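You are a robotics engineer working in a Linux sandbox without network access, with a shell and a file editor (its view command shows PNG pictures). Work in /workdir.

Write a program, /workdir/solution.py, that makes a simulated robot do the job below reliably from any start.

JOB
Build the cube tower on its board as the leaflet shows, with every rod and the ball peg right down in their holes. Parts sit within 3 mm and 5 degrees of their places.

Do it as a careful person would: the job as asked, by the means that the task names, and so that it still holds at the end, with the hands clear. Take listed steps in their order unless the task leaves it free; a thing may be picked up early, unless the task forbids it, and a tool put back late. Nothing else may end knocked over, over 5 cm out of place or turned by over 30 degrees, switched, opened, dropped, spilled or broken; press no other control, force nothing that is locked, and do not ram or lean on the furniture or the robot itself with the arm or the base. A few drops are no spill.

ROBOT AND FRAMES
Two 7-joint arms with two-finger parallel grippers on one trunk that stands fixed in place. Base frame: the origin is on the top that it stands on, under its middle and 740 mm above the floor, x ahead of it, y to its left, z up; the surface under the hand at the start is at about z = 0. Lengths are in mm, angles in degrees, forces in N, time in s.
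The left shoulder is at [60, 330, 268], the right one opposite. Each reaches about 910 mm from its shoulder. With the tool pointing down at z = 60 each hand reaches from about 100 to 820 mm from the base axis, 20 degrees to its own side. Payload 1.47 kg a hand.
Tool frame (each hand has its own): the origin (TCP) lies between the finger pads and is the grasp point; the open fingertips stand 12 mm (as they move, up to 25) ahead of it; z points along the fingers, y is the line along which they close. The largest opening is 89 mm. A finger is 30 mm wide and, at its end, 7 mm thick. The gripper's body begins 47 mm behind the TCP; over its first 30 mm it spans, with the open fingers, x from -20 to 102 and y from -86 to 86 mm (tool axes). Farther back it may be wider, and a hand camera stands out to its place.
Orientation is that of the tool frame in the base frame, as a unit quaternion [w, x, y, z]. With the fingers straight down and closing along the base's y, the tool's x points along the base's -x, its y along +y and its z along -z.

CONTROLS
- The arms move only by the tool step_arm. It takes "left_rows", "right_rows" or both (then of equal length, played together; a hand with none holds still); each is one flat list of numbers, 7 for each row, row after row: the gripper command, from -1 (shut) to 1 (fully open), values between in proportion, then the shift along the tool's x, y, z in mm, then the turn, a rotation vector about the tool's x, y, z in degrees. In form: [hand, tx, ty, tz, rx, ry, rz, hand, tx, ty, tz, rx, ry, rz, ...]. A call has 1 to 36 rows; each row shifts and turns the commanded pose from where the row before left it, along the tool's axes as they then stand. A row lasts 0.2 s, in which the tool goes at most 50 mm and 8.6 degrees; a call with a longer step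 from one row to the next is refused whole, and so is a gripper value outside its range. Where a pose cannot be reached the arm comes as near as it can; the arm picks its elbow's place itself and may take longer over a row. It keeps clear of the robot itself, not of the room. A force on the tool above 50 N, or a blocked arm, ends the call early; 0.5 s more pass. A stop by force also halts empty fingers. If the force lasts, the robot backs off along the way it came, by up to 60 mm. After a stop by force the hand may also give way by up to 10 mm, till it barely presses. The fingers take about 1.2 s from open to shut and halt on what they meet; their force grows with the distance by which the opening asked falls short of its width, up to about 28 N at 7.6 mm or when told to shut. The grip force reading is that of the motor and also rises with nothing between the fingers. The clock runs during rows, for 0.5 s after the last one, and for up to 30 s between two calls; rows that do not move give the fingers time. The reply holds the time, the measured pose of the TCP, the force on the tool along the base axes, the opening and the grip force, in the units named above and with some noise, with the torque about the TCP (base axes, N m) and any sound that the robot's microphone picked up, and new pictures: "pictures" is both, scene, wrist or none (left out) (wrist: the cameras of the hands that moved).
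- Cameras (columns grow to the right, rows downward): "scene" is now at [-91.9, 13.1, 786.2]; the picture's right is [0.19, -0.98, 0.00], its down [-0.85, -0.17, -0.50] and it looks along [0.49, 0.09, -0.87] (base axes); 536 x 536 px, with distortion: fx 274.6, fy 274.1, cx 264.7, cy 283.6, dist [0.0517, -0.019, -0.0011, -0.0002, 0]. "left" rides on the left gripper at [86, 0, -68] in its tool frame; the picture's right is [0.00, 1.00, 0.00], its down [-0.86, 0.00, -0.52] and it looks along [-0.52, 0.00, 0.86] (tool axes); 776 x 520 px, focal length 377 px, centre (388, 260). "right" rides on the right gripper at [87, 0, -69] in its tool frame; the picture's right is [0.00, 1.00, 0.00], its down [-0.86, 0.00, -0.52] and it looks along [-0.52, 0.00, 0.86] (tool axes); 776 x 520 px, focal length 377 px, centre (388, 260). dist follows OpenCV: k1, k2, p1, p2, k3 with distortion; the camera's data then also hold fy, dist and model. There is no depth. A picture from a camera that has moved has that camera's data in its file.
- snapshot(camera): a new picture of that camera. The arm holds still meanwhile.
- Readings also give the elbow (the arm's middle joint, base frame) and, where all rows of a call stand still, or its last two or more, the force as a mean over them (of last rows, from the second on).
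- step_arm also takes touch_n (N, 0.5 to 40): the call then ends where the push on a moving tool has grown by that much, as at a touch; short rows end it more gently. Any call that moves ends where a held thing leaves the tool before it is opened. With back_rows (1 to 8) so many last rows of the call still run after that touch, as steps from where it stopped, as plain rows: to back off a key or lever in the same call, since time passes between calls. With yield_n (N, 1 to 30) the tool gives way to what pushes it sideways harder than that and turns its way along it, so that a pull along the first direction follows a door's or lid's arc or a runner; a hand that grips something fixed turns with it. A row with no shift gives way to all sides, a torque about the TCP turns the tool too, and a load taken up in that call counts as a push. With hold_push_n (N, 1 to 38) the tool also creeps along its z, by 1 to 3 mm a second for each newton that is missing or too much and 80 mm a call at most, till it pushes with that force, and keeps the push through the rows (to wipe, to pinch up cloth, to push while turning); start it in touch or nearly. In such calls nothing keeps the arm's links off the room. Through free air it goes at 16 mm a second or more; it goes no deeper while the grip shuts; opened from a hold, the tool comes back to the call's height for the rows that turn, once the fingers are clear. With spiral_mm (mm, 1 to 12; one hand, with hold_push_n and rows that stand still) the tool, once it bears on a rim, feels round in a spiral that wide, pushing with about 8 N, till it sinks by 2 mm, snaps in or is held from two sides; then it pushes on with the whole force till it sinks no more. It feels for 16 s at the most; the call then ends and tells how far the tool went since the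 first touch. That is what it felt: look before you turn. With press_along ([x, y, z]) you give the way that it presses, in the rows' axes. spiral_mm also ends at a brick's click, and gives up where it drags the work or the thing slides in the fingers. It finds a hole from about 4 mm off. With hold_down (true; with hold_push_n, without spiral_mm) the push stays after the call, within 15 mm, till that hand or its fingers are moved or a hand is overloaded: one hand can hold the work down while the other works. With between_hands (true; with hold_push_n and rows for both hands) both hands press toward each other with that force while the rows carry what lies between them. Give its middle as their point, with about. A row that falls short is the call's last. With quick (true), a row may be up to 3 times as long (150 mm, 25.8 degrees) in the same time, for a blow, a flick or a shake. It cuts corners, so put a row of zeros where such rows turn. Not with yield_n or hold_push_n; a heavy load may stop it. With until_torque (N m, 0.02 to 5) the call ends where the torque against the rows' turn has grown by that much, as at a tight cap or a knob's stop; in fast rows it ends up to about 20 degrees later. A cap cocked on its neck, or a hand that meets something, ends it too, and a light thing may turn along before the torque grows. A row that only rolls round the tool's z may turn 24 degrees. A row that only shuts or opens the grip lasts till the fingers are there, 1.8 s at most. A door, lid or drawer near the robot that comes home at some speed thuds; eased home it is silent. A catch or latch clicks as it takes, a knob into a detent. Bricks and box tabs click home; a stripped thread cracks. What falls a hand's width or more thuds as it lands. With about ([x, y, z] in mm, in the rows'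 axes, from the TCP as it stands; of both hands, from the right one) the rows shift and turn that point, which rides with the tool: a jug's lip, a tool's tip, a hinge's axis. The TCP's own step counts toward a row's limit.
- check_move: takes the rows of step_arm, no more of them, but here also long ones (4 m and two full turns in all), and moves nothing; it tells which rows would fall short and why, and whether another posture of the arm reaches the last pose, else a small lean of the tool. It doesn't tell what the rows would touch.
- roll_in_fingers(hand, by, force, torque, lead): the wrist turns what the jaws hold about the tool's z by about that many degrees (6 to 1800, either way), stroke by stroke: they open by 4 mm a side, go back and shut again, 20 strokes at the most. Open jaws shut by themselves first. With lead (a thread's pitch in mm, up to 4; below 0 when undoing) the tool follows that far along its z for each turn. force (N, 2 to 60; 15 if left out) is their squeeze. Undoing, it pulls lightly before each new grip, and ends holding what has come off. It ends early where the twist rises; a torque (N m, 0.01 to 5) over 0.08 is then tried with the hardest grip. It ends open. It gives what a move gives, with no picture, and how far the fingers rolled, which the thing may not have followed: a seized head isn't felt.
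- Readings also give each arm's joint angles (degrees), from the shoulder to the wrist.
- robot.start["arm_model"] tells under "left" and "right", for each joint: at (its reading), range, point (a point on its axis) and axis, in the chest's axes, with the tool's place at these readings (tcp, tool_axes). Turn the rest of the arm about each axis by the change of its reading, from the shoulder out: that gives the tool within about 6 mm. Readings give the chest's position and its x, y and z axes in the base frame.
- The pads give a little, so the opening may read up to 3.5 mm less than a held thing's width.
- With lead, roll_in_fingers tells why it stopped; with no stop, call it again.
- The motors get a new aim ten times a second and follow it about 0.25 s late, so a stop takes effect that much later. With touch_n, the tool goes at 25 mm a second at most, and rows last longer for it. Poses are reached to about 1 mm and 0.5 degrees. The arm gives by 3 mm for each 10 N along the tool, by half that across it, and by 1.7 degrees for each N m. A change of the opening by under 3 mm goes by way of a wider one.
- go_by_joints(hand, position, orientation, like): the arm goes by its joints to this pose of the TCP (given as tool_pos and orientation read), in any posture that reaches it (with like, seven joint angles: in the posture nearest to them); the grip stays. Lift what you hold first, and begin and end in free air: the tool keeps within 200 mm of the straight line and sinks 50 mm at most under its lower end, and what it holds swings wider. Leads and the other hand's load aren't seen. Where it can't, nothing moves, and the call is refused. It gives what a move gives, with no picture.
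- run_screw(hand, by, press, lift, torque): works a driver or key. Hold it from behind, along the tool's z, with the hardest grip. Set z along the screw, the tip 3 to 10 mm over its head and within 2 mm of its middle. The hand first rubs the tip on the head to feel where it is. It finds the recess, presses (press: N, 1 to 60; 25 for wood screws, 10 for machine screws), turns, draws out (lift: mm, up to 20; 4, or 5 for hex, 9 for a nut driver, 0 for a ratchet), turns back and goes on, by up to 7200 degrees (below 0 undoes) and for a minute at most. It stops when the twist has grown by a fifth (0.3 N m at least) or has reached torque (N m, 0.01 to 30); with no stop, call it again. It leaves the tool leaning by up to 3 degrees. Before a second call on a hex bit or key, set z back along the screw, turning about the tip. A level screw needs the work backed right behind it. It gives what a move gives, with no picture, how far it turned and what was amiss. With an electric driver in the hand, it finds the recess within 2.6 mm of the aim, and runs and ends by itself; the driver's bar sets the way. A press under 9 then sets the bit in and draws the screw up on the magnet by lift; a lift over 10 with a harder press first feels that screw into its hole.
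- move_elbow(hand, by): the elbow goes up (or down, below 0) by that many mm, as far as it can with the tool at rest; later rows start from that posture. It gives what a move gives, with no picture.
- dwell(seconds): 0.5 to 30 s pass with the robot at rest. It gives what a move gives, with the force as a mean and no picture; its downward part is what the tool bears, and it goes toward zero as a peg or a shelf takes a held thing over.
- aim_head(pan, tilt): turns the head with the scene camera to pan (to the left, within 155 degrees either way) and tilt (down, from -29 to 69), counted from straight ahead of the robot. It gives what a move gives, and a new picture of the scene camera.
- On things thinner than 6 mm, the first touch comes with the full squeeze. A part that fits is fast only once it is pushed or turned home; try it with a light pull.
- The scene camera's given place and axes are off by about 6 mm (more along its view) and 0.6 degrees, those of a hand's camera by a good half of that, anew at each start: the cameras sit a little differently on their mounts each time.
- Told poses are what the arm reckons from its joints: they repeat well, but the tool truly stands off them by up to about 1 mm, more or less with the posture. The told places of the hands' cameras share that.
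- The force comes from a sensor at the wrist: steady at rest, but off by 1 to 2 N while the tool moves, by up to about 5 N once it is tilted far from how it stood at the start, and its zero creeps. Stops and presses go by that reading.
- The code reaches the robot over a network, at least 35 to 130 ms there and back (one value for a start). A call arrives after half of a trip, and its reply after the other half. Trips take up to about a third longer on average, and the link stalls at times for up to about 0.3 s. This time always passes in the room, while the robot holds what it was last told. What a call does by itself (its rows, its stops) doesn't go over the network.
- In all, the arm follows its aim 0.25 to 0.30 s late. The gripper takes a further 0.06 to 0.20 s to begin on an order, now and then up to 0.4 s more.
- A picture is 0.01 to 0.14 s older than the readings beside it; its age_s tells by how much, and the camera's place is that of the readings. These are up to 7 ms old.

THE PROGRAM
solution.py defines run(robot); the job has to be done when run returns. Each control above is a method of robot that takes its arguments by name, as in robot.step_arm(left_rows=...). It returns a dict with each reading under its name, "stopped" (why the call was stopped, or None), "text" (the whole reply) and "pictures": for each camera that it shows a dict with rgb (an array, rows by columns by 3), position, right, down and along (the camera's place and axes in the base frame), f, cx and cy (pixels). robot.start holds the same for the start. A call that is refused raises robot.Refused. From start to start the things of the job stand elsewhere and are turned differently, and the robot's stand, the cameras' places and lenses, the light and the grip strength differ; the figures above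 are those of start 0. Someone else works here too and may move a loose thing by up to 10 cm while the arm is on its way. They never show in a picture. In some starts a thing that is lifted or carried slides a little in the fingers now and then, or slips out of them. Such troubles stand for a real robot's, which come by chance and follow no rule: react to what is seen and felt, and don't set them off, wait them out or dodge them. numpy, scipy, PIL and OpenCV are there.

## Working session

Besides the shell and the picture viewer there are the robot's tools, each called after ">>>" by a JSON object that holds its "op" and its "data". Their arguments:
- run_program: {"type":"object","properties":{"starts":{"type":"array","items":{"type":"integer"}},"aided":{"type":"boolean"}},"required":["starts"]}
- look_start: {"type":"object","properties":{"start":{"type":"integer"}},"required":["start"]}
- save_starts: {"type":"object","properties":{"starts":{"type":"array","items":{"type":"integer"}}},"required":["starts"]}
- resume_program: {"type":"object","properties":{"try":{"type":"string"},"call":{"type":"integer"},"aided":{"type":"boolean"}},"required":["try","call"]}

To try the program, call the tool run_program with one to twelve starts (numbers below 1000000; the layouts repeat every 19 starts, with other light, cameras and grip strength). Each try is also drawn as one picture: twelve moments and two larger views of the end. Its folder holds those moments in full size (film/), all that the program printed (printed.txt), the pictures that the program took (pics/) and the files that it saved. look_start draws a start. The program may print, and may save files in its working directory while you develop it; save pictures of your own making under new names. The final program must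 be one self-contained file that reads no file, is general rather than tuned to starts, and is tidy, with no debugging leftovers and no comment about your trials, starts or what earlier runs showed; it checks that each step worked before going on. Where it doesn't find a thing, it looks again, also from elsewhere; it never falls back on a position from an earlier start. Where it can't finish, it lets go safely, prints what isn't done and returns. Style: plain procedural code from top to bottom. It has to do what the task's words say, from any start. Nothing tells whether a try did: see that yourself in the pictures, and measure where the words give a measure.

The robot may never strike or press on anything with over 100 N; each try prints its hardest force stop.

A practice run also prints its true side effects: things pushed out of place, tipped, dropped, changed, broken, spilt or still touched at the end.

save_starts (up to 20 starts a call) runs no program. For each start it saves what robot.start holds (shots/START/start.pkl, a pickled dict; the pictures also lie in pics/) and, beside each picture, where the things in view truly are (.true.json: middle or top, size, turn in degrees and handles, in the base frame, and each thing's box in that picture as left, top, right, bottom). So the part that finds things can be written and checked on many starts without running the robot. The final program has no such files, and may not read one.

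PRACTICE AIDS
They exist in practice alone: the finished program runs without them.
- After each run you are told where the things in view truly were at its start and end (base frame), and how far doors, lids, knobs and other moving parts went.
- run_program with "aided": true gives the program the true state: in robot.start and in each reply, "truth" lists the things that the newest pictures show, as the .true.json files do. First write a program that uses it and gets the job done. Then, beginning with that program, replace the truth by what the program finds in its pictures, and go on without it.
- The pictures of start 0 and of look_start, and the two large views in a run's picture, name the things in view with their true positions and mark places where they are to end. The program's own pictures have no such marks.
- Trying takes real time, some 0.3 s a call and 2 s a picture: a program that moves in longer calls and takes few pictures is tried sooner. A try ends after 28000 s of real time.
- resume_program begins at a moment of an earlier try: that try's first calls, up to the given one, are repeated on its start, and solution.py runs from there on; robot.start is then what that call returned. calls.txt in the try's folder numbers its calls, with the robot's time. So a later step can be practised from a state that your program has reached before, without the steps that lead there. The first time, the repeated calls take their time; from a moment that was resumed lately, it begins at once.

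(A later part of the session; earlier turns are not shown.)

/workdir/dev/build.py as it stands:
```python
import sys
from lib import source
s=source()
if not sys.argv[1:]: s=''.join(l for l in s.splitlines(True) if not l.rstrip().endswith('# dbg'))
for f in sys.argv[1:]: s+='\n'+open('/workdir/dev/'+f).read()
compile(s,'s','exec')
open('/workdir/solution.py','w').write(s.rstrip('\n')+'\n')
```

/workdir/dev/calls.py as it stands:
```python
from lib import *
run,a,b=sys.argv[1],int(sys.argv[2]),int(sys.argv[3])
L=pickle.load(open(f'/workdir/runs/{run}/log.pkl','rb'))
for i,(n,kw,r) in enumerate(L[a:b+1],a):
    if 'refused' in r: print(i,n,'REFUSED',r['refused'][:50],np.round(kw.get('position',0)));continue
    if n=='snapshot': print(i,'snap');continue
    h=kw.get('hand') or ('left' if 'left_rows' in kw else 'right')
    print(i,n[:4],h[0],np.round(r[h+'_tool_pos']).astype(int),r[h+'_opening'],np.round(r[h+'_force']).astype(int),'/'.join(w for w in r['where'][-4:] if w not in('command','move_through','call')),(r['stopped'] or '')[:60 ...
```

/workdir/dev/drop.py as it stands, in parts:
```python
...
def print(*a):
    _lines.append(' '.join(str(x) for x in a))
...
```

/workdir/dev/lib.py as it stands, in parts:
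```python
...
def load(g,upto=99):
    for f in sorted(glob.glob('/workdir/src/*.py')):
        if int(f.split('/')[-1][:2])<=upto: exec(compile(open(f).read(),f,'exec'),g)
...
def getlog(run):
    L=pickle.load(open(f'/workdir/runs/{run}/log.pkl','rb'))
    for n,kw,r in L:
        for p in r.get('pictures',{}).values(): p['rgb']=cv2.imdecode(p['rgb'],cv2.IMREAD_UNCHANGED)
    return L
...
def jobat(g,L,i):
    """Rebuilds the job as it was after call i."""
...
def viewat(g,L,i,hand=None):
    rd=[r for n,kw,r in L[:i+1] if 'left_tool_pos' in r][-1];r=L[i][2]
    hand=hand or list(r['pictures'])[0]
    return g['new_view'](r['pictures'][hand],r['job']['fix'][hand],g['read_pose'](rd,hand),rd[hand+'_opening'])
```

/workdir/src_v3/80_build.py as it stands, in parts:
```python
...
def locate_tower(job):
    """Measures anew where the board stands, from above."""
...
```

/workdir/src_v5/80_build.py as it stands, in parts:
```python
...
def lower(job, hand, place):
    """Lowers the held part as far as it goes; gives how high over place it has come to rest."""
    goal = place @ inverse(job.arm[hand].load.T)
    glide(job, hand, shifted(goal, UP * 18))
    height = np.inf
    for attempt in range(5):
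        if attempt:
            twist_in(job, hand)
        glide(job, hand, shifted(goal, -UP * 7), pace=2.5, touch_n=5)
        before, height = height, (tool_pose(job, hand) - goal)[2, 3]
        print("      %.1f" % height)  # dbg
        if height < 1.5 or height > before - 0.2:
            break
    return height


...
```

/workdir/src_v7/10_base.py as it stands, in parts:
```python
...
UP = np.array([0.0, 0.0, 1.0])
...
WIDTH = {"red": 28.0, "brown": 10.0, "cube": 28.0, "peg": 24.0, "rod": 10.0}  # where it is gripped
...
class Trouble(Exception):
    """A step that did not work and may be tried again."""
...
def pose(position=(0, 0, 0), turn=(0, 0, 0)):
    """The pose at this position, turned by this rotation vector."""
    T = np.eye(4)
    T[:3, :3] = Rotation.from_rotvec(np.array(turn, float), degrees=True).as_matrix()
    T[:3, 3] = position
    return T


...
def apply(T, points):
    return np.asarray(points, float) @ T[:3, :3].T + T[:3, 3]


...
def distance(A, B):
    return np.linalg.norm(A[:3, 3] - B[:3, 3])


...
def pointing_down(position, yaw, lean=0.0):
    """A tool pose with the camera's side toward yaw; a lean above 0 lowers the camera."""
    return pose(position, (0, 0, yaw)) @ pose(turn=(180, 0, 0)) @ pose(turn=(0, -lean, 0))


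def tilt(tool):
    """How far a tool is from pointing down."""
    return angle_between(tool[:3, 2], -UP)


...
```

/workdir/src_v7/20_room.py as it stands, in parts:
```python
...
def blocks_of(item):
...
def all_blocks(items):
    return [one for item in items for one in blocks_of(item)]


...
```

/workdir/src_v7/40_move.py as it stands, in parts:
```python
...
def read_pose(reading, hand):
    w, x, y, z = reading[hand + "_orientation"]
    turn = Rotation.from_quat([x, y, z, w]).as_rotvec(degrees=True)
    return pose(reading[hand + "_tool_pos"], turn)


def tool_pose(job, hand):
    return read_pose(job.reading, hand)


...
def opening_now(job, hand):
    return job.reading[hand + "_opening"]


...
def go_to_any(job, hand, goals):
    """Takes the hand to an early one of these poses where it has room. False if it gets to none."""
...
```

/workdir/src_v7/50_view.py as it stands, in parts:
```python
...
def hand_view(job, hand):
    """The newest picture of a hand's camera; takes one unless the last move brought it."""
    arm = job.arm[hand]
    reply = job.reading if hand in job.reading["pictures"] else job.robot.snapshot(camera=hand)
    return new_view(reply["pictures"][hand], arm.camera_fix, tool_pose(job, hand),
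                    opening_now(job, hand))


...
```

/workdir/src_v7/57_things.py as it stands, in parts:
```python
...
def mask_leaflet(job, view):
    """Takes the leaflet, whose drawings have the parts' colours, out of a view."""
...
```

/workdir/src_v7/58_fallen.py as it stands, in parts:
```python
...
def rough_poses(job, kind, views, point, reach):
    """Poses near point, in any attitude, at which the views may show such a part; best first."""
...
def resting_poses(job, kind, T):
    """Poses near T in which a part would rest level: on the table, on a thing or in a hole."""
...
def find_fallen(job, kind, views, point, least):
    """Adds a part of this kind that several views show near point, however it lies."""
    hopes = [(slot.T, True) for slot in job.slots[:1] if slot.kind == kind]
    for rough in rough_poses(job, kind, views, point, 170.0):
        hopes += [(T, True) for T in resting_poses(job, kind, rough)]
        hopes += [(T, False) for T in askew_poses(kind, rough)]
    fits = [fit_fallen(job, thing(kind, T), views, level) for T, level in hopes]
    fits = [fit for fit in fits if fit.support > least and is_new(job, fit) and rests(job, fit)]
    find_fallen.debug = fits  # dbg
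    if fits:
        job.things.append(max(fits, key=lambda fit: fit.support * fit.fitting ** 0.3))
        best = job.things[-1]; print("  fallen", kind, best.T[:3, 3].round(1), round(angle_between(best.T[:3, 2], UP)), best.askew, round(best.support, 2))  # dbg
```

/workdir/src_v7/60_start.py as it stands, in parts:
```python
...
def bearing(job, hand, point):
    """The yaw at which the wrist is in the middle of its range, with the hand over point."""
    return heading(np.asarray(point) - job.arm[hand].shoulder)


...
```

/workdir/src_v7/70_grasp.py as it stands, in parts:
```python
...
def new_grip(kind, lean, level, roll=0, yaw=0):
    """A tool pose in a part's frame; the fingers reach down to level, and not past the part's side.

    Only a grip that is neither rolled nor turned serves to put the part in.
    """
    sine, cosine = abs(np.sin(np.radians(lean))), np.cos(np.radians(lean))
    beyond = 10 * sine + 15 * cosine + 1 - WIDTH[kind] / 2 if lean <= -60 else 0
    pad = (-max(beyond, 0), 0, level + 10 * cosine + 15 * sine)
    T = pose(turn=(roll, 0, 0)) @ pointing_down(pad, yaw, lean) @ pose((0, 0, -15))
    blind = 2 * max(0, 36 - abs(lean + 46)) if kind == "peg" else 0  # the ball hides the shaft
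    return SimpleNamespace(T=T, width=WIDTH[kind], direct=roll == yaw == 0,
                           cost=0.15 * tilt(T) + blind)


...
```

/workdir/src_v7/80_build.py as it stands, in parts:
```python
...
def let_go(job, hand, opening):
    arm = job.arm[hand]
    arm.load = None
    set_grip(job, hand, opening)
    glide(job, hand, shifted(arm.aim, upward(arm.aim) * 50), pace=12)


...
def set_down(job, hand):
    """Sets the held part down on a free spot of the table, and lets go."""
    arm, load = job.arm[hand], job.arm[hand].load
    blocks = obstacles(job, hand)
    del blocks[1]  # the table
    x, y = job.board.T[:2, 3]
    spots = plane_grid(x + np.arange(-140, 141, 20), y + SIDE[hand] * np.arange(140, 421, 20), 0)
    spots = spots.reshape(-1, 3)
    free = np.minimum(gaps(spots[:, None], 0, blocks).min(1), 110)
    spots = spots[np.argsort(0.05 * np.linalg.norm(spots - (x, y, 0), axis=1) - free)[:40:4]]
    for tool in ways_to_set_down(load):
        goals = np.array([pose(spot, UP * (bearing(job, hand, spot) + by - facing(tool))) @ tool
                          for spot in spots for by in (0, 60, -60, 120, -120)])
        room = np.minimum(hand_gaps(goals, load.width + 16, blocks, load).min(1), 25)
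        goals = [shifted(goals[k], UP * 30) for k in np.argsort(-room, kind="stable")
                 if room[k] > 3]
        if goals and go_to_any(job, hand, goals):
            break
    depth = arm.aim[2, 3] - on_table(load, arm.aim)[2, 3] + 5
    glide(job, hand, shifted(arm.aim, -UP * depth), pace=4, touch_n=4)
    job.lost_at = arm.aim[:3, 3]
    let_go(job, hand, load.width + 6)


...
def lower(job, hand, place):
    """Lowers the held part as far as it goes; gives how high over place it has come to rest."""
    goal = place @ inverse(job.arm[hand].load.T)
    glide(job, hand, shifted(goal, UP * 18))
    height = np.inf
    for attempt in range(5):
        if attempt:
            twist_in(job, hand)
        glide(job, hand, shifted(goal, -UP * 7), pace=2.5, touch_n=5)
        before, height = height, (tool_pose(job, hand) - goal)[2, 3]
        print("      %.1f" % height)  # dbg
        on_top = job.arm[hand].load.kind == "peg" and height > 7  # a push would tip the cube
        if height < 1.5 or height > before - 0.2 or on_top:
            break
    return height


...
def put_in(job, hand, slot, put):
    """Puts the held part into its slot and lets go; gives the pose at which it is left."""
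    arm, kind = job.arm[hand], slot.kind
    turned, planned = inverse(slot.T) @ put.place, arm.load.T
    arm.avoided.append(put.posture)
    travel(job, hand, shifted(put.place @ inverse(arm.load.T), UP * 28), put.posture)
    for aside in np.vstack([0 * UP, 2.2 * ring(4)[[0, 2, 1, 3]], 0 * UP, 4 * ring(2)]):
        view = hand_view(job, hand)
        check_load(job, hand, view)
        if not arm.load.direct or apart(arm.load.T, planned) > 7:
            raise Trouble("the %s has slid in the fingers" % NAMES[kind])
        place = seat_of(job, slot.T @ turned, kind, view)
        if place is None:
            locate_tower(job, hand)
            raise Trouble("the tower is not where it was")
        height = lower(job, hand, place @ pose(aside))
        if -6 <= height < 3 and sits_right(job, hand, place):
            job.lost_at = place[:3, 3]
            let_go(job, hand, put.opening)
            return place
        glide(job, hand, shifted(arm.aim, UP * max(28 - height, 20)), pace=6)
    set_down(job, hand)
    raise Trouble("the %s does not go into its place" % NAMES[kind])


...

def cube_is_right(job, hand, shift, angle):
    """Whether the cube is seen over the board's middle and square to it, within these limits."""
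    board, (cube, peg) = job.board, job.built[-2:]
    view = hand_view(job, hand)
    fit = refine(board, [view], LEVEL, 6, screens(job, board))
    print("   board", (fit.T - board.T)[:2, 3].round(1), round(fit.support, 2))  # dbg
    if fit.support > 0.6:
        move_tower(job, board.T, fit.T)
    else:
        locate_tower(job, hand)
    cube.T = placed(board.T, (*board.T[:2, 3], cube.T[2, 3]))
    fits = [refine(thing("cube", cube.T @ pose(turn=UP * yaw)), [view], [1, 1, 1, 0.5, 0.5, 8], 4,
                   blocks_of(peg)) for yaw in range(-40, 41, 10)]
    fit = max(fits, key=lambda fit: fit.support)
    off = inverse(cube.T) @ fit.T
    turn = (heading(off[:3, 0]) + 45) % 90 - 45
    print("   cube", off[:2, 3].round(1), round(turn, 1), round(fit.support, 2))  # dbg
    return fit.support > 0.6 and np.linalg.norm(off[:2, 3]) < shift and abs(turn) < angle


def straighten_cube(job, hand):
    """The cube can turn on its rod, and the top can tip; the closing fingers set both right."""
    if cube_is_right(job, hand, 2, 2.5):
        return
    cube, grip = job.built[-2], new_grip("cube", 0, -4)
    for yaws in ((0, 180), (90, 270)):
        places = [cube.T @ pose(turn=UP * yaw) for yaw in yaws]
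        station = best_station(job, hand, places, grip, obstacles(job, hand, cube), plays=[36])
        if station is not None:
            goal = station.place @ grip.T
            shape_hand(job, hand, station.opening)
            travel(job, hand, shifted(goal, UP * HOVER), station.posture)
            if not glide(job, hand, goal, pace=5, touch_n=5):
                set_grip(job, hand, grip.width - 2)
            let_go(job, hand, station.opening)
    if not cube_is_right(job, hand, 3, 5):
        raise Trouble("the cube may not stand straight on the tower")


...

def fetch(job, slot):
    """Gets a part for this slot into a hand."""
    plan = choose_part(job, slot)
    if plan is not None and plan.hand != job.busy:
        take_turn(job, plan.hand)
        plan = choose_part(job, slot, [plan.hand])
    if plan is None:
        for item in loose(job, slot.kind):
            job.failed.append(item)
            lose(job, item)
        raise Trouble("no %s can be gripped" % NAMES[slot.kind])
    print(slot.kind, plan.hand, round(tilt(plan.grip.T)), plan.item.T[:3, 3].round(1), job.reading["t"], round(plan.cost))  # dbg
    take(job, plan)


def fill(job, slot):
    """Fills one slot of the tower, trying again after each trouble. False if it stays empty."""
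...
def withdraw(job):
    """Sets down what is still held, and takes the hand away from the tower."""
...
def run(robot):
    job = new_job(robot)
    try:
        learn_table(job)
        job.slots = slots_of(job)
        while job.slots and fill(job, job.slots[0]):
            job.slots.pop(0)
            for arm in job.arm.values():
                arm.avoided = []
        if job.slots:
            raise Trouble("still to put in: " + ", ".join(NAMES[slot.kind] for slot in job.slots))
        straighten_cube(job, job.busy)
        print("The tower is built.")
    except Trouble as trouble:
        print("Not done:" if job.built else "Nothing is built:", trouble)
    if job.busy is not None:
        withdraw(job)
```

```bash
cd /workdir; python3 - <<'E'
def sub(f,a,b):
    s=open(f).read();assert s.count(a)==1,(f,a,s.count(a));open(f,'w').write(s.replace(a,b))
B='src/80_build.py'
sub(B,'''    for attempt in range(5):
        if attempt:
            twist_in''','''    for attempt in range(1 if job.arm[hand].load.kind == "peg" else 5):  # a push would tip the top
        if attempt:
            twist_in''')
sub(B,'''        on_top = job.arm[hand].load.kind == "peg" and height > 7  # a push would tip the cube
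        if height < 1.5 or height > before - 0.2 or on_top:''','''        if height < 1.5 or height > before - 0.2:''')
sub(B,'''            locate_tower(job, hand)
            raise Trouble("the tower is not where it was")''','''            before = job.board.T
            locate_tower(job, hand)
            if kind == "peg" and distance(job.board.T, before) < 4:
                set_down(job, hand)
                raise Trouble("the cube has to be set straight")
            raise Trouble("the tower is not where it was")''')
sub(B,'''def cube_is_right(job, hand, shift, angle):''','''def cube_is_right(job, hand, cube, shift, angle):''')
sub(B,'''    board, (cube, peg) = job.board, job.built[-2:]
    view = hand_view(job, hand)
''','''    board, view = job.board, hand_view(job, hand)
    peg = all_blocks(item for item in job.built if item.kind == "peg")
''')
sub(B,'blocks_of(peg)) for yaw','peg) for yaw')
sub(B,'''    """The cube can turn on its rod, and the top can tip; the closing fingers set both right."""
    if cube_is_right(job, hand, 2, 2.5):
        return
    cube, grip = job.built[-2], new_grip("cube", 0, -4)
''','''    """The cube can turn on its rod, and the top can tip; the closing fingers set both right.

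    The hand starts above the cube. True if the cube is seen to stand straight in the end.
    """
    [cube], grip = [item for item in job.built if item.kind == "cube"], new_grip("cube", 0, -4)
    if cube_is_right(job, hand, cube, 2, 2.5):
        return True
''')
sub(B,'''    if not cube_is_right(job, hand, 3, 5):
        raise Trouble("the cube may not stand straight on the tower")
''','''    return cube_is_right(job, hand, cube, 3, 5)


def ready_top(job, hand, slot):
    """After a trouble with the peg, sees to it that the cube which takes it stands straight."""
    over = slot.T[:3, 3] + UP * 65
    goals = [pointing_down(over, bearing(job, hand, over) + by) for by in (0, 60, -60)]
    if go_to_any(job, hand, goals):
        straighten_cube(job, hand)
''')
sub(B,'''                fetch(job, slot)
            hand''','''                if attempt and slot.kind == "peg":
                    ready_top(job, job.busy, slot)
                fetch(job, slot)
            hand''')
sub(B,'''        straighten_cube(job, job.busy)
        print''','''        if not straighten_cube(job, job.busy):
            raise Trouble("the cube may not stand straight on the tower")
        print''')
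sub(B,'''    job.lost_at = arm.aim[:3, 3]
    let_go(job, hand, load.width + 6)''','''    job.lost_at = apply(arm.aim, load.T[:3, 3])
    let_go(job, hand, load.width + 6)''')
sub('src/58_fallen.py','''    for rough in rough_poses(job, kind, views, point, 170.0):
''','''    if job.lost_at is not None:
        hopes += [(T, True) for T in resting_poses(job, kind, pose(job.lost_at))]
    for rough in rough_poses(job, kind, views, point, 170.0):
''')
sub('src/70_grasp.py','''    blind = 2 * max(0, 36 - abs(lean + 46)) if kind == "peg" else 0  # the ball hides the shaft
    return SimpleNamespace(T=T, width=WIDTH[kind], direct=roll == yaw == 0,
                           cost=0.15 * tilt(T) + blind)''','''    blind = 2 * max(0, 36 - abs(lean + 50)) if kind == "peg" else 0  # the ball hides the shaft
    return SimpleNamespace(T=T, width=WIDTH[kind], direct=roll == yaw == 0,
                           cost=0.15 * tilt(T) + blind)''')
E
cd dev; python3 lint.py | grep -v shadows; python3 - <<'E'
from lib import *
load(globals())
L=getlog('029_start140')
sn=[i for i in range(322,345) if L[i][0]=='snapshot' and 'inspect' in L[i][2]['where']][:3]
job=jobat(globals(),L,sn[0]);views=[mask_leaflet(job,viewat(globals(),L,i)) for i in sn]
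k=max(i for i in range(300,sn[0]) if L[i][2]['job']['load']['right'] and 'right_tool_pos' in L[i][2])
job.lost_at=apply(read_pose(L[k][2],'right'),L[k][2]['job']['load']['right'][1][:3,3]);print(sn,job.lost_at)
find_fallen(job,'rod',views,job.lost_at*(1,1,0),0.5)
print([(f.T[:3,3].round(),round(f.support,2)) for f in find_fallen.debug])
E
cat > exp13.py <<'E'
def experiment(job):
    hand=job.busy
    for h,a in job.arm.items(): a.aim=tool_pose(job,h)
    a=job.arm[hand]
    if a.load is not None and opening_now(job,hand)<5: a.load=None;job.lost_at=a.aim[:3,3]
    real=fetch
    if a.load is None:
        def once(job,slot):
            globals()['fetch']=real;raise Trouble('staged')
        globals()['fetch']=once
    ok=fill(job,job.slots[0]);print(ok)
    if ok: print(straighten_cube(job,job.busy))
    withdraw(job)
E
python3 calls.py 029_start150 448 452; python3 calls.py 029_start136 481 486; python3 mk_resume.py 029_start150 451 exp13.py
```

```text
twice x
twice y
unused local match {'score'}
2187 lines
[328, 330, 332] [ 473.88676051 -229.85498969   24.6718799 ]
  fallen rod [ 473.6 -229.8   24. ] 0 False 0.64
[(array([ 474., -230.,   24.]), np.float64(0.64))]
448 go_b r [342 -93 296] 23.6 [0 0 1] travel/swing/swing 
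449 step r [343 -94 296] 35.9 [0 0 0] fill/put_in/travel/swing 
450 step r [343 -94 296] 0.0 [0 0 1] fill/put_in/travel/swing 
451 step r [343 -94 296] 0.0 [0 0 1] back_off/glide 
452 step r [343 -94 296] 88.7 [0 0 1] set_grip/glide 
481 step r [338 -98 295] 23.2 [0 0 0] travel/glide 
482 snap
483 step r [338 -98 286] 23.2 [0 0 0] lower/glide 
484 step r [339 -97 274] 22.9 [-1  0  0] lower/glide stopped in row 7 (right hand): the force on the tool changed
485 step r [339 -97 273] 22.9 [0 0 3] lower/twist_in 
486 step r [340 -98 270] 22.9 [0 0 1] lower/glide stopped in row 4 (right hand): the force on the tool changed
```

>>> {"op": "resume_program", "data": {"try": "029_start150", "call": 451}}

```text
start 150: the program ran to its end; ended at 867 s after 69 calls; force stops 0; side effects: none; picture: runs/030_start150/film.png
truly, at the start (base frame, mm): silver rod middle [325.0, 204.0, 32.0], turned -113.0 degrees; brown two-cube link middle [398.0, 102.0, 14.0], turned 78.0 degrees; brown two-cube link middle [551.0, 247.0, 14.0], turned -34.0 degrees; silver rod middle [308.0, 164.0, 32.0], turned -113.0 degrees; red three-cube link middle [379.0, -277.0, 14.0], turned 105.0 degrees; red three-cube link middle [524.0, -409.0, 14.0], turned -4.0 degrees; red three-cube link middle [446.0, -253.0, 14.0], turned -95.0 degrees; brown cube middle [410.0, 281.0, 14.0], turned -58.0 degrees; yellow ball peg middle [365.0, -435.0, 21.0], turned 30.0 degrees; leaflet middle [611.0, -111.0, 133.0], turned -89.0 degrees; rod rack middle [288.0, 172.0, 10.0], turned -113.0 degrees; tower board middle [335.0, -80.0, 10.0], turned -90.0 degrees; rod rack middle [183.0, -270.0, 10.0], turned -65.0 degrees
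truly, at the end (base frame, mm): silver rod middle [285.0, -131.0, 87.0], turned -140.0 degrees; silver rod middle [335.0, -31.0, 141.0], turned -139.0 degrees; brown two-cube link middle [385.0, -81.0, 60.0], turned 90.0 degrees; brown two-cube link middle [285.0, -81.0, 60.0], turned -90.0 degrees; silver rod middle [285.0, -31.0, 87.0], turned -140.0 degrees; silver rod middle [285.0, -131.0, 33.0], turned -80.0 degrees; red three-cube link middle [335.0, -131.0, 114.0], turned -180.0 degrees; red three-cube link middle [335.0, -81.0, 168.0], turned 90.0 degrees; red three-cube link middle [335.0, -31.0, 114.0], turned -180.0 degrees; silver rod middle [385.0, -131.0, 33.0], turned -60.0 degrees; brown cube middle [335.0, -81.0, 222.0], turned -180.0 degrees; yellow ball peg middle [335.0, -81.0, 245.0], turned -178.0 degrees; rod rack middle [287.0, 171.0, 10.0], turned -113.0 degrees; rod rack middle [183.0, -271.0, 10.0], turned -65.0 degrees
  fallen peg [ 384.5 -131.7  138.5] 76 False 0.98
Trying again: staged
   board [ 0.1 -1.5] 0.93
   cube [0.7 0.5] 1.6 0.26
   board [-0.3  0.7] 0.98
   cube [ 0.3 -0.9] -0.1 0.91
peg right 75 [ 384.5 -131.7  138.5] 793.3 48
   load [ 1.1  0.2 -0.7] [-0.  0. -0.] 1.0 5
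   shaft [0.9 1.1 0.5] 8 8 8 8
   load [-0.2  0.7 -1.3] [0. 0. 0.] 0.96 5
   shaft [-1.2  0.6  0. ] 8 8 8 8
   seat [0.3 1.2] 1.0 0.97
      -2.5
   load [-0.6  0.5  0.4] [0. 0. 0.] 0.96 5
   shaft [-32.2 -20.9  -0.2] 7 23 0 0
   sits [ 1.2 -0.2 -1.9] 0.5
   built [ 0.2  0.7 -0.9] [ 0. -0. -0.] 1.0 1.0
True
   board [0.5 0.7] 0.5
   tower 0.6957845687866211 [334.3 -83.6   9.7] 0.1863969078180834 0.8100558659217877 1.0
   cube [-0.3 -0.1] 0.5 0.57
   board [-0.1  1.2] 0.98
   cube [ 0.3 -0.7] 1.0 0.8
True
```

```bash
cd /workdir/dev; python3 build.py; python3 lint.py | head -30; cd ..; wc -l solution.py; grep -n -i -E "dbg|debug|DROP|open\(|pickle|truth|trial|start [0-9]" solution.py | head -30
```

```text
twice x
twice y
shadows blocks_of {'x'}
shadows holes_of {'x'}
shadows balls_of {'x'}
shadows finger_balls {'x'}
shadows hand_balls {'x', 'y'}
shadows read_pose {'x', 'y'}
shadows swing {'x', 'y'}
shadows park {'x', 'y'}
shadows project {'x', 'y'}
unused local match {'score'}
shadows find_leaflet {'x', 'y'}
shadows find_wall {'y'}
shadows turn_to_holes {'x'}
shadows bar_middles {'x', 'y'}
shadows table_area {'x', 'y'}
shadows survey {'x', 'y'}
shadows search {'x', 'y'}
shadows learn_table {'x', 'y'}
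shadows pinches {'x'}
shadows slots_of {'y', 'x'}
shadows check_load {'x'}
shadows set_down {'x', 'y'}
2187 lines
2187 solution.py
1068:    """Drops a thing, and the rods that stood in it, from what is known."""
```

```bash
cd /workdir; cp solution.py dev/solution_031.py; sed -n 1,420p solution.py
```

```text
"""Builds the cube tower of the leaflet on its board, with two arms and their hand cameras.

Lengths are in mm, angles in degrees, forces in N. A pose is a 4 x 4 matrix in the base frame.
"""
from itertools import product
from types import SimpleNamespace

import cv2
import numpy as np
from scipy.optimize import least_squares
from scipy.spatial.transform import Rotation

# ---------------------------------------------------------------- the kit and the leaflet

HANDS = ("left", "right")
OTHER = {"left": "right", "right": "left"}
SIDE = {"left": 1, "right": -1}
UP = np.array([0.0, 0.0, 1.0])
CORNERS = np.array(list(product((-1, 1), repeat=3)))
CONTRAST = np.array([[0.33, 0.33, 0.33], [1.5, -1.5, 0], [0, 1.5, -1.5]]).T  # light and two hues

BOARD_HALF = np.array([90.0, 90.0, 10.0])
BOARD_HOLES = np.array([(x, y, 10.0) for x in (-50, 0, 50) for y in (-50, 0, 50)])
RACK_HALF = np.array([66.0, 40.0, 10.0])
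RACK_HOLES = np.array([(x, y, 10.0) for x in (-44, 0, 44) for y in (-22, 22)])
CUBES = {"cube": [0.0], "brown": [-50.0, 50.0], "red": [-50.0, 0.0, 50.0]}  # along a part's x
CUBE_HALF, ROD_HALF, ROD_RADIUS, BALL_RADIUS, PEG_REACH = 14.0, 24.0, 5.0, 12.0, 30.0
HOLE_DEPTH, RACK_DEPTH, HOLE_RADIUS, CHAMFER = 11.0, 12.0, 5.2, 1.2
LEAFLET_WIDTH, LEAFLET_HEIGHT, LEAFLET_SLOPE = 420.0, 300.0, 60.0
LEAFLET_COLUMNS, LEAFLET_ROWS = np.linspace(-202, 202, 5), np.linspace(6, 270, 4)  # its grid

# The leaflet's steps: the part, its places (x, y) on the board, the height of its middle (of
# the peg: its ball's) above the table, and the direction of a link.
STEPS = [
    ("rod", [(50, 50), (50, -50), (-50, 50), (-50, -50)], 33.0, 0),
    ("brown", [(50, 0), (-50, 0)], 60.0, 90),
    ("rod", [(50, 50), (50, -50), (-50, 50), (-50, -50)], 87.0, 0),
    ("red", [(0, 50), (0, -50)], 114.0, 0),
    ("rod", [(0, 50), (0, -50)], 141.0, 0),
    ("red", [(0, 0)], 168.0, 90),
    ("rod", [(0, 0)], 195.0, 0),
    ("cube", [(0, 0)], 222.0, 0),
    ("peg", [(0, 0)], 255.0, 0),
]
HOVER = 58.0  # how high over a grasp the hand stops to look
WRIST = (0, 0, -245)  # where the wrist is, in the tool frame
KIT = {"rack": 2, "red": 3, "brown": 2, "cube": 1, "peg": 1, "rod": 11}
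WIDTH = {"red": 28.0, "brown": 10.0, "cube": 28.0, "peg": 24.0, "rod": 10.0}  # where it is gripped
NAMES = {"rod": "rod", "brown": "brown link", "red": "red link", "cube": "cube", "peg": "ball peg"}


class Trouble(Exception):
    """A step that did not work and may be tried again."""


# ---------------------------------------------------------------- geometry

def pose(position=(0, 0, 0), turn=(0, 0, 0)):
    """The pose at this position, turned by this rotation vector."""
    T = np.eye(4)
    T[:3, :3] = Rotation.from_rotvec(np.array(turn, float), degrees=True).as_matrix()
    T[:3, 3] = position
    return T


def inverse(T):
    return np.linalg.inv(T)


def apply(T, points):
    return np.asarray(points, float) @ T[:3, :3].T + T[:3, 3]


def shifted(T, by):
    return pose(by) @ T


def placed(T, position):
    return shifted(T, np.asarray(position) - T[:3, 3])


def turn_between(A, B):
    """The rotation vector, in the base axes, that turns pose A to pose B."""
    turn = B[..., :3, :3] @ np.swapaxes(A[..., :3, :3], -1, -2)
    return Rotation.from_matrix(turn).as_rotvec(degrees=True)


def between(A, B, share):
    """The pose this share of the straight way from A to B."""
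    return placed(pose(turn=turn_between(A, B) * share) @ A, A[:3, 3] + (B - A)[:3, 3] * share)


def distance(A, B):
    return np.linalg.norm(A[:3, 3] - B[:3, 3])


def apart(A, B):
    """How unlike two poses are; a degree counts as much as a millimetre."""
    return max(distance(A, B), np.linalg.norm(turn_between(A, B)))


def heading(vector):
    return np.degrees(np.arctan2(vector[1], vector[0]))


def unit(vectors):
    return vectors / np.maximum(np.linalg.norm(vectors, axis=-1, keepdims=True), 1e-9)


def angle_between(a, b):
    return np.degrees(np.arccos(np.clip(unit(a) @ unit(b), -1, 1)))


def turn_onto(a, b):
    """The rotation vector that turns direction a to direction b the shortest way."""
    return unit(np.cross(a, b)) * angle_between(a, b)


def pointing_down(position, yaw, lean=0.0):
    """A tool pose with the camera's side toward yaw; a lean above 0 lowers the camera."""
    return pose(position, (0, 0, yaw)) @ pose(turn=(180, 0, 0)) @ pose(turn=(0, -lean, 0))


def tilt(tool):
    """How far a tool is from pointing down."""
    return angle_between(tool[:3, 2], -UP)


def facing(tool):
    """The yaw of a tool, once it is swung the shortest way to point down."""
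    swung = pose(turn=turn_onto(tool[:3, 2], -UP)) @ tool
    return heading(swung[:3, 0])


def upward(tool):
    """The way off a part that is as nearly upward as the gap between the fingers allows."""
    return unit(UP - tool[2, 1] * tool[:3, 1] - 0.1 * abs(tool[2, 1]) * tool[:3, 2])


def ring(count):
    angles = np.linspace(0, 2 * np.pi, count, endpoint=False)
    return np.stack([np.cos(angles), np.sin(angles), 0 * angles], 1)


# ---------------------------------------------------------------- shapes, for keeping clear

SHEET = pose((0, 0, 3), (LEAFLET_SLOPE, 0, 0))  # from the middle of the leaflet's front edge


def thing(kind, T, rack=None, **more):
    """A thing at pose T; a rod may stand in a rack, and a part may have fallen and rest askew."""
    return SimpleNamespace(kind=kind, T=T, rack=rack, fallen=False, askew=False, **more)


def block(T, half, rounding=0.0, margin=2.0):
    """An obstacle: a box grown by rounding, which the robot stays off by margin."""
    return T, np.array(half, float), rounding, margin


def blocks_of(item):
    kind, T = item.kind, item.T
    if kind in CUBES:
        bar = block(T, (CUBES[kind][-1], 0, 0), ROD_RADIUS)
        return [block(T @ pose((x, 0, 0)), [CUBE_HALF] * 3) for x in CUBES[kind]] + [bar]
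    if kind == "rod":
        return [block(T, (1.5, 1.5, ROD_HALF - 3.5), 3.5)]
    if kind == "peg":
        return [block(T, (0, 0, 0), BALL_RADIUS), block(T @ pose((0, 0, -15)), (0, 0, 10), 5)]
    if kind == "leaflet":
        sheet = T @ SHEET @ pose((0, LEAFLET_HEIGHT / 2, -10))
        return [block(sheet, (LEAFLET_WIDTH / 2, LEAFLET_HEIGHT / 2, 10), margin=6),
                block(T @ pose((0, 135, 0)), (LEAFLET_WIDTH / 2, 65, 100), margin=6),
                block(T @ pose((0, 690, 0)), (2000, 500, 2000), margin=0)]
    return [block(T, BOARD_HALF if kind == "board" else RACK_HALF, margin=0.5)]


def all_blocks(items):
    return [one for item in items for one in blocks_of(item)]


def holes_of(item):
    """Where the upper holes of the board, a rack, a link or the cube are."""
    if item.kind in CUBES:
        return apply(item.T, [(x, 0, np.sign(item.T[2, 2]) * CUBE_HALF) for x in CUBES[item.kind]])
    return apply(item.T, BOARD_HOLES if item.kind == "board" else RACK_HOLES)


def balls_of(kind):
    """Spheres (x, y, z, radius) that hold a part, in its own frame."""
    if kind in CUBES:
        corners = [(x + a, b, c, 10) for x in CUBES[kind] for a, b, c in product((-7, 7), repeat=3)]
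        bar = [(x, 0, 0, 7) for x in np.arange(CUBES[kind][0], CUBES[kind][-1], 12.5)]
        return np.array(corners + bar, float)
    if kind == "rod":
        return np.array([(0, 0, z, 6) for z in np.linspace(-20, 20, 6)], float)
    return np.array([(0, 0, 0, 12), (0, 0, -17, 6), (0, 0, -26, 6)], float)


def fingertip(opening):
    """How far the fingertips stand ahead of the TCP."""
    return np.sqrt(55.0 ** 2 - (opening / 2 - 8.0) ** 2) - 30.0


def finger_balls(opening):
    """Spheres that hold the two fingers, in the tool frame."""
    tip, balls = fingertip(opening), []
    for back, out, radius, xs in ((3.5, 3.7, 3.5, (-11.5, -4, 4, 11.5)), (11, 4, 4, (-11, 0, 11)),
                                  (20, 4.5, 4.5, (-11, 0, 11)), (31, 6.5, 6.5, (-9, 0, 9)),
                                  (43, 8, 8, (-8, 8)), (55, 14, 13, (-6, 6)),
                                  (65, 27, 16, (-5, 5))):
        balls += [(x, s * (opening / 2 + out), tip - back, radius) for x in xs for s in (1, -1)]
    return np.array(balls)


def hand_balls(opening, load=None):
    """Spheres that hold the gripper, its camera and what it carries, in the tool frame."""
    body = [(0, y, -72, 27) for y in (-35, 0, 35)] + [(0, y, -108, 38) for y in (-18, 18)]
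    camera = [(x, y, z, 17) for x, z in ((88, -62), (70, -68), (80, -90)) for y in (-11, 11)]
    balls = [finger_balls(opening), body, camera, [(52, 0, -112, 22), (0, 0, -150, 46)]]
    if load is not None:
        own = balls_of(load.kind)
        balls.append(np.c_[apply(load.T, own[:, :3]), own[:, 3]])
    return np.vstack(balls)


# Spheres that hold an arm at zero angles: link, x, y (outward) and z from the shoulder, radius.
ARM_BALLS = np.array([
    (1, 0, 0, -210, 52), (1, 0, 0, -140, 50), (1, 0, 0, -70, 50), (1, 0, 0, 0, 54),
    (2, 0, -70, 0, 50), (2, 0, -72, 65, 48), (2, 0, -70, 125, 48), (2, 0, 0, 170, 52),
    (3, 15, 0, 230, 50), (3, 52, 0, 293, 54),
    (4, 52, 72, 293, 50), (4, 10, 72, 335, 50), (4, -25, 65, 380, 48), (4, -25, 0, 410, 52),
    (5, -25, 0, 480, 48), (5, -25, 40, 560, 42), (5, -25, 60, 635, 42),
    (6, -25, 0, 635, 45), (6, -101, 0, 635, 50), (6, -101, 0, 690, 47)], float)


def gaps(centres, radii, blocks):
    """For each set of spheres (N, K, 3), the least gap beyond the margin to each block."""
    least = np.empty((len(centres), len(blocks)))
    for k, (T, half, rounding, margin) in enumerate(blocks):
        out = np.abs((centres - T[:3, 3]) @ T[:3, :3]) - half
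        spans = np.linalg.norm(np.maximum(out, 0), axis=-1) + np.minimum(out.max(-1), 0)
        least[:, k] = (spans - radii).min(1) - rounding - margin
    return least


def obstacles(job, hand, without=None, other_arm=True, tight=False):
    """The wall, the table, the robot's mast and other arm, and all known things."""
    blocks = [block(pose((0, job.wall + 500, 0)), (3000, 500, 3000), margin=10),
              block(pose((0, 0, -500)), (3000, 3000, 500), margin=0.3),
              block(pose(), (0, 0, 60), 58, margin=6), block(pose(), (0, 0, 900), 40, margin=6),
              block(pose((35, 0, 230)), (35, 25, 30), margin=6)]
    blocks += [block(arm.foot, (45, 45, 0), 20, margin=4) for arm in job.arm.values()]
    other = OTHER[hand]
    centres, radii, links = robot_balls(job.arm[other], joints(job, other)[None], 89.0)
    blocks += [block(pose(centre), (0, 0, 0), radius, margin=28)
               for centre, radius, link in zip(centres[0], radii, links)
               if radius > 15 and (other_arm or link == 1)]
    for item in job.things + job.built:
        if item is not without:
            blocks += [(*one[:3], 0.0) if tight else one for one in blocks_of(item)]
    return blocks + job.unseen


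def hand_gaps(poses, opening, blocks, load=None):
    """For each tool pose, the least gap between the hand and each block."""
    balls = hand_balls(opening, load)
    centres = balls[:, :3] @ np.swapaxes(poses[:, :3, :3], 1, 2) + poses[:, None, :3, 3]
    return gaps(centres, balls[:, 3], blocks)


def sweep_gaps(poses, blocks, openings=(0.0, 89.0)):
    """For each tool pose, the least gap of an empty hand while it goes between two openings."""
    return np.min([hand_gaps(poses, one, blocks).min(1) for one in np.linspace(*openings, 7)], 0)


# ---------------------------------------------------------------- the arm's joints

def new_arm(start, hand):
    """An arm's joint axes, tool pose and spheres at zero angles, and its running state."""
    model = start["arm_model"][hand]
    chest = np.array(start["chest position"], float)
    tool = pose(chest + model["tcp"])
    tool[:3, :3] = Rotation.from_matrix(np.transpose(model["tool_axes"])).as_matrix()
    arm = SimpleNamespace(axes=unit(np.array(model["axis"], float)), tool=tool,
                          points=chest + model["point"], limits=np.array(model["range"], float))
    links = link_poses(arm, -np.array([model["at"]], float))[0]
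    arm.axes = np.array([links[k, :3, :3] @ arm.axes[k] for k in range(7)])
    arm.points = np.array([apply(links[k], arm.points[k]) for k in range(7)])
    arm.tool = links[7] @ tool
    arm.shoulder, arm.foot = arm.points[0], pose(arm.points[0] * (1, 1, 0))
    arm.balls = arm.shoulder + ARM_BALLS[:, 1:4] * (1, SIDE[hand], 1)
    arm.aim = read_pose(start, hand)
    arm.opening, arm.load, arm.avoided = 89.0, None, []
    arm.mount = inverse(arm.aim) @ told_camera(start["pictures"][hand])
    arm.camera_fix = np.eye(4)
    return arm


def link_poses(arm, q):
    """How each of the eight links is displaced at these joint angles (N, 7)."""
    links = np.tile(np.eye(4), (len(q), 8, 1, 1))
    for k in range(7):
        step = np.tile(np.eye(4), (len(q), 1, 1))
        turns = Rotation.from_rotvec(np.outer(q[:, k], arm.axes[k]), degrees=True)
        step[:, :3, :3] = turns.as_matrix()
        step[:, :3, 3] = arm.points[k] - step[:, :3, :3] @ arm.points[k]
        links[:, k + 1] = links[:, k] @ step
    return links


def forward(arm, q):
    """Tool poses and Jacobians (per radian; a radian of turn counts as 150 mm)."""
    links = link_poses(arm, q)
    tools = links[:, 7] @ arm.tool
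    axes = np.einsum("nkij,kj->nki", links[:, :7, :3, :3], arm.axes)
    points = np.einsum("nkij,kj->nki", links[:, :7, :3, :3], arm.points) + links[:, :7, :3, 3]
    sweep = np.cross(axes, tools[:, None, :3, 3] - points)
    return tools, np.swapaxes(np.concatenate([sweep, 150 * axes], 2), 1, 2)


def follow(arm, q, goal, free=1.0):
    """Where the joints go, by least motion, as the tool moves to goal; and whether it arrives."""
    q = np.array(q, float)
    for _ in range(60):
        tools, J = forward(arm, q)
        miss = np.c_[goal[:3, 3] - tools[:, :3, 3], 150 * np.radians(turn_between(tools, goal))]
        arrived = np.linalg.norm(miss, axis=1) < 0.1
        if arrived.all():
            break
        J = J * free
        Jt = np.swapaxes(J, 1, 2)
        step = np.degrees(Jt @ np.linalg.solve(J @ Jt + 4 * np.eye(6), miss[..., None]))[..., 0]
        q += step * np.minimum(1, 10 / (np.abs(step).max(1, keepdims=True) + 1e-9))
    return q, arrived


def postures(arm, goal):
    """Joint angles that reach goal: elbow up, and swung by steps to either side."""
    wrist = apply(goal, WRIST)
    q = np.array([[heading(wrist - arm.shoulder) * arm.axes[0, 2], -10, 0, 130, 0, 60, 0]])
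    upright = forward(arm, q)[0][0]
    q[0, 6] = turn_between(upright, pointing_down((0, 0, 0), facing(goal)))[2]
    q[0, 6] *= -arm.axes[6, 2]
    q, arrived = follow(arm, q, goal, free=np.array([1, 1, 0.05, 1, 1, 1, 1]))
    if not arrived[0]:
        return np.empty((0, 7))
    found = [q]
    q = np.repeat(q, 2, 0)
    way = np.linalg.svd(forward(arm, q)[1])[2][0, -1] * np.array([[1], [-1]])
    for _ in range(6):
        q, arrived = follow(arm, q + 24 * way, goal)
        found.append(q[arrived])
        slack = np.linalg.svd(forward(arm, q)[1])[2][:, -1]
        way = slack * np.sign((slack * way).sum(1, keepdims=True))
    found = np.vstack(found)
    found[:, ::2] = (found[:, ::2] + 180) % 360 - 180
    return found


def robot_balls(arm, q, opening, load=None):
    """Centres (N, K, 3), radii and link numbers of the spheres of an arm and its hand."""
    hand = hand_balls(opening, load)
    points = np.vstack([arm.balls, apply(arm.tool, hand[:, :3])])
    number = np.r_[ARM_BALLS[:, 0], np.full(len(hand), 7)].astype(int)
    links = link_poses(arm, q)[:, number]
    centres = np.einsum("nkij,kj->nki", links[..., :3, :3], points) + links[..., :3, 3]
    return centres, np.r_[ARM_BALLS[:, 4], hand[:, 3]], number


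def arm_gaps(arm, q, opening, blocks):
    """For each posture, the least gap of the arm's links to the room, and of the hand to them."""
    centres, radii, number = robot_balls(arm, q, opening)
    moving, inner, outer = (number > 1) & (number < 7), number < 3, number > 4
    room = gaps(centres[:, moving], radii[moving], blocks).min(1)
    spans = np.linalg.norm(centres[:, inner, None] - centres[:, None, outer], axis=-1)
    return np.minimum(room, (spans - radii[inner, None] - radii[outer]).min((1, 2)) - 8)


def joint_room(arm, q):
    """How far each posture is from a joint's end, or from a straight wrist or elbow."""
    ends = np.minimum(q - arm.limits[:, 0], arm.limits[:, 1] - q).min(1)
    return np.minimum.reduce([ends - 2, np.abs(q[:, 5]) - 8, q[:, 3] - 35])


def line(start, goal, spacing=20.0):
    """Poses along the straight way from start to goal, both included."""
    length = max(distance(start, goal), 3 * np.linalg.norm(turn_between(start, goal)))
    return [between(start, goal, s) for s in np.linspace(0, 1, int(length / spacing) + 2)]


def trace(arm, q, poses, opening, blocks):
    """Postures q carried along poses: where they end, and how much room they had on the way."""
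    steps, arrived = [], np.ones(len(q), bool)
    for T in poses:
        q, there = follow(arm, q, T)
        steps.append(q)
        arrived &= there
    steps = np.vstack(steps)
    room = np.minimum(arm_gaps(arm, steps, opening, blocks), 2 * joint_room(arm, steps))
    return q, np.where(arrived, room.reshape(len(poses), -1).min(0), -1e3)


def best_posture(job, hand, poses, opening, blocks):
    """The roomiest joint angles at the first pose from which the arm can follow the others."""
    arm = job.arm[hand]
    q = postures(arm, poses[0])
    q = q[joint_room(arm, q) > 0]
    if not len(q):
        return None, np.inf
    room = trace(arm, q, poses, opening, blocks)[1]
    cost = np.maximum(0, 30 - room) + 0.05 * (np.abs(q[:, 2]) + np.abs(q[:, 4]))
    for avoided in arm.avoided:
        cost += 30 * (np.abs(q - avoided).max(1) < 25)
    cost[room <= 0] = np.inf
    k = cost.argmin()
    return (q[k], cost[k]) if np.isfinite(cost[k]) else (None, np.inf)


def swing_room(arm, start, end, blocks):
    """The least gap on the way by the joints between two postures."""
```

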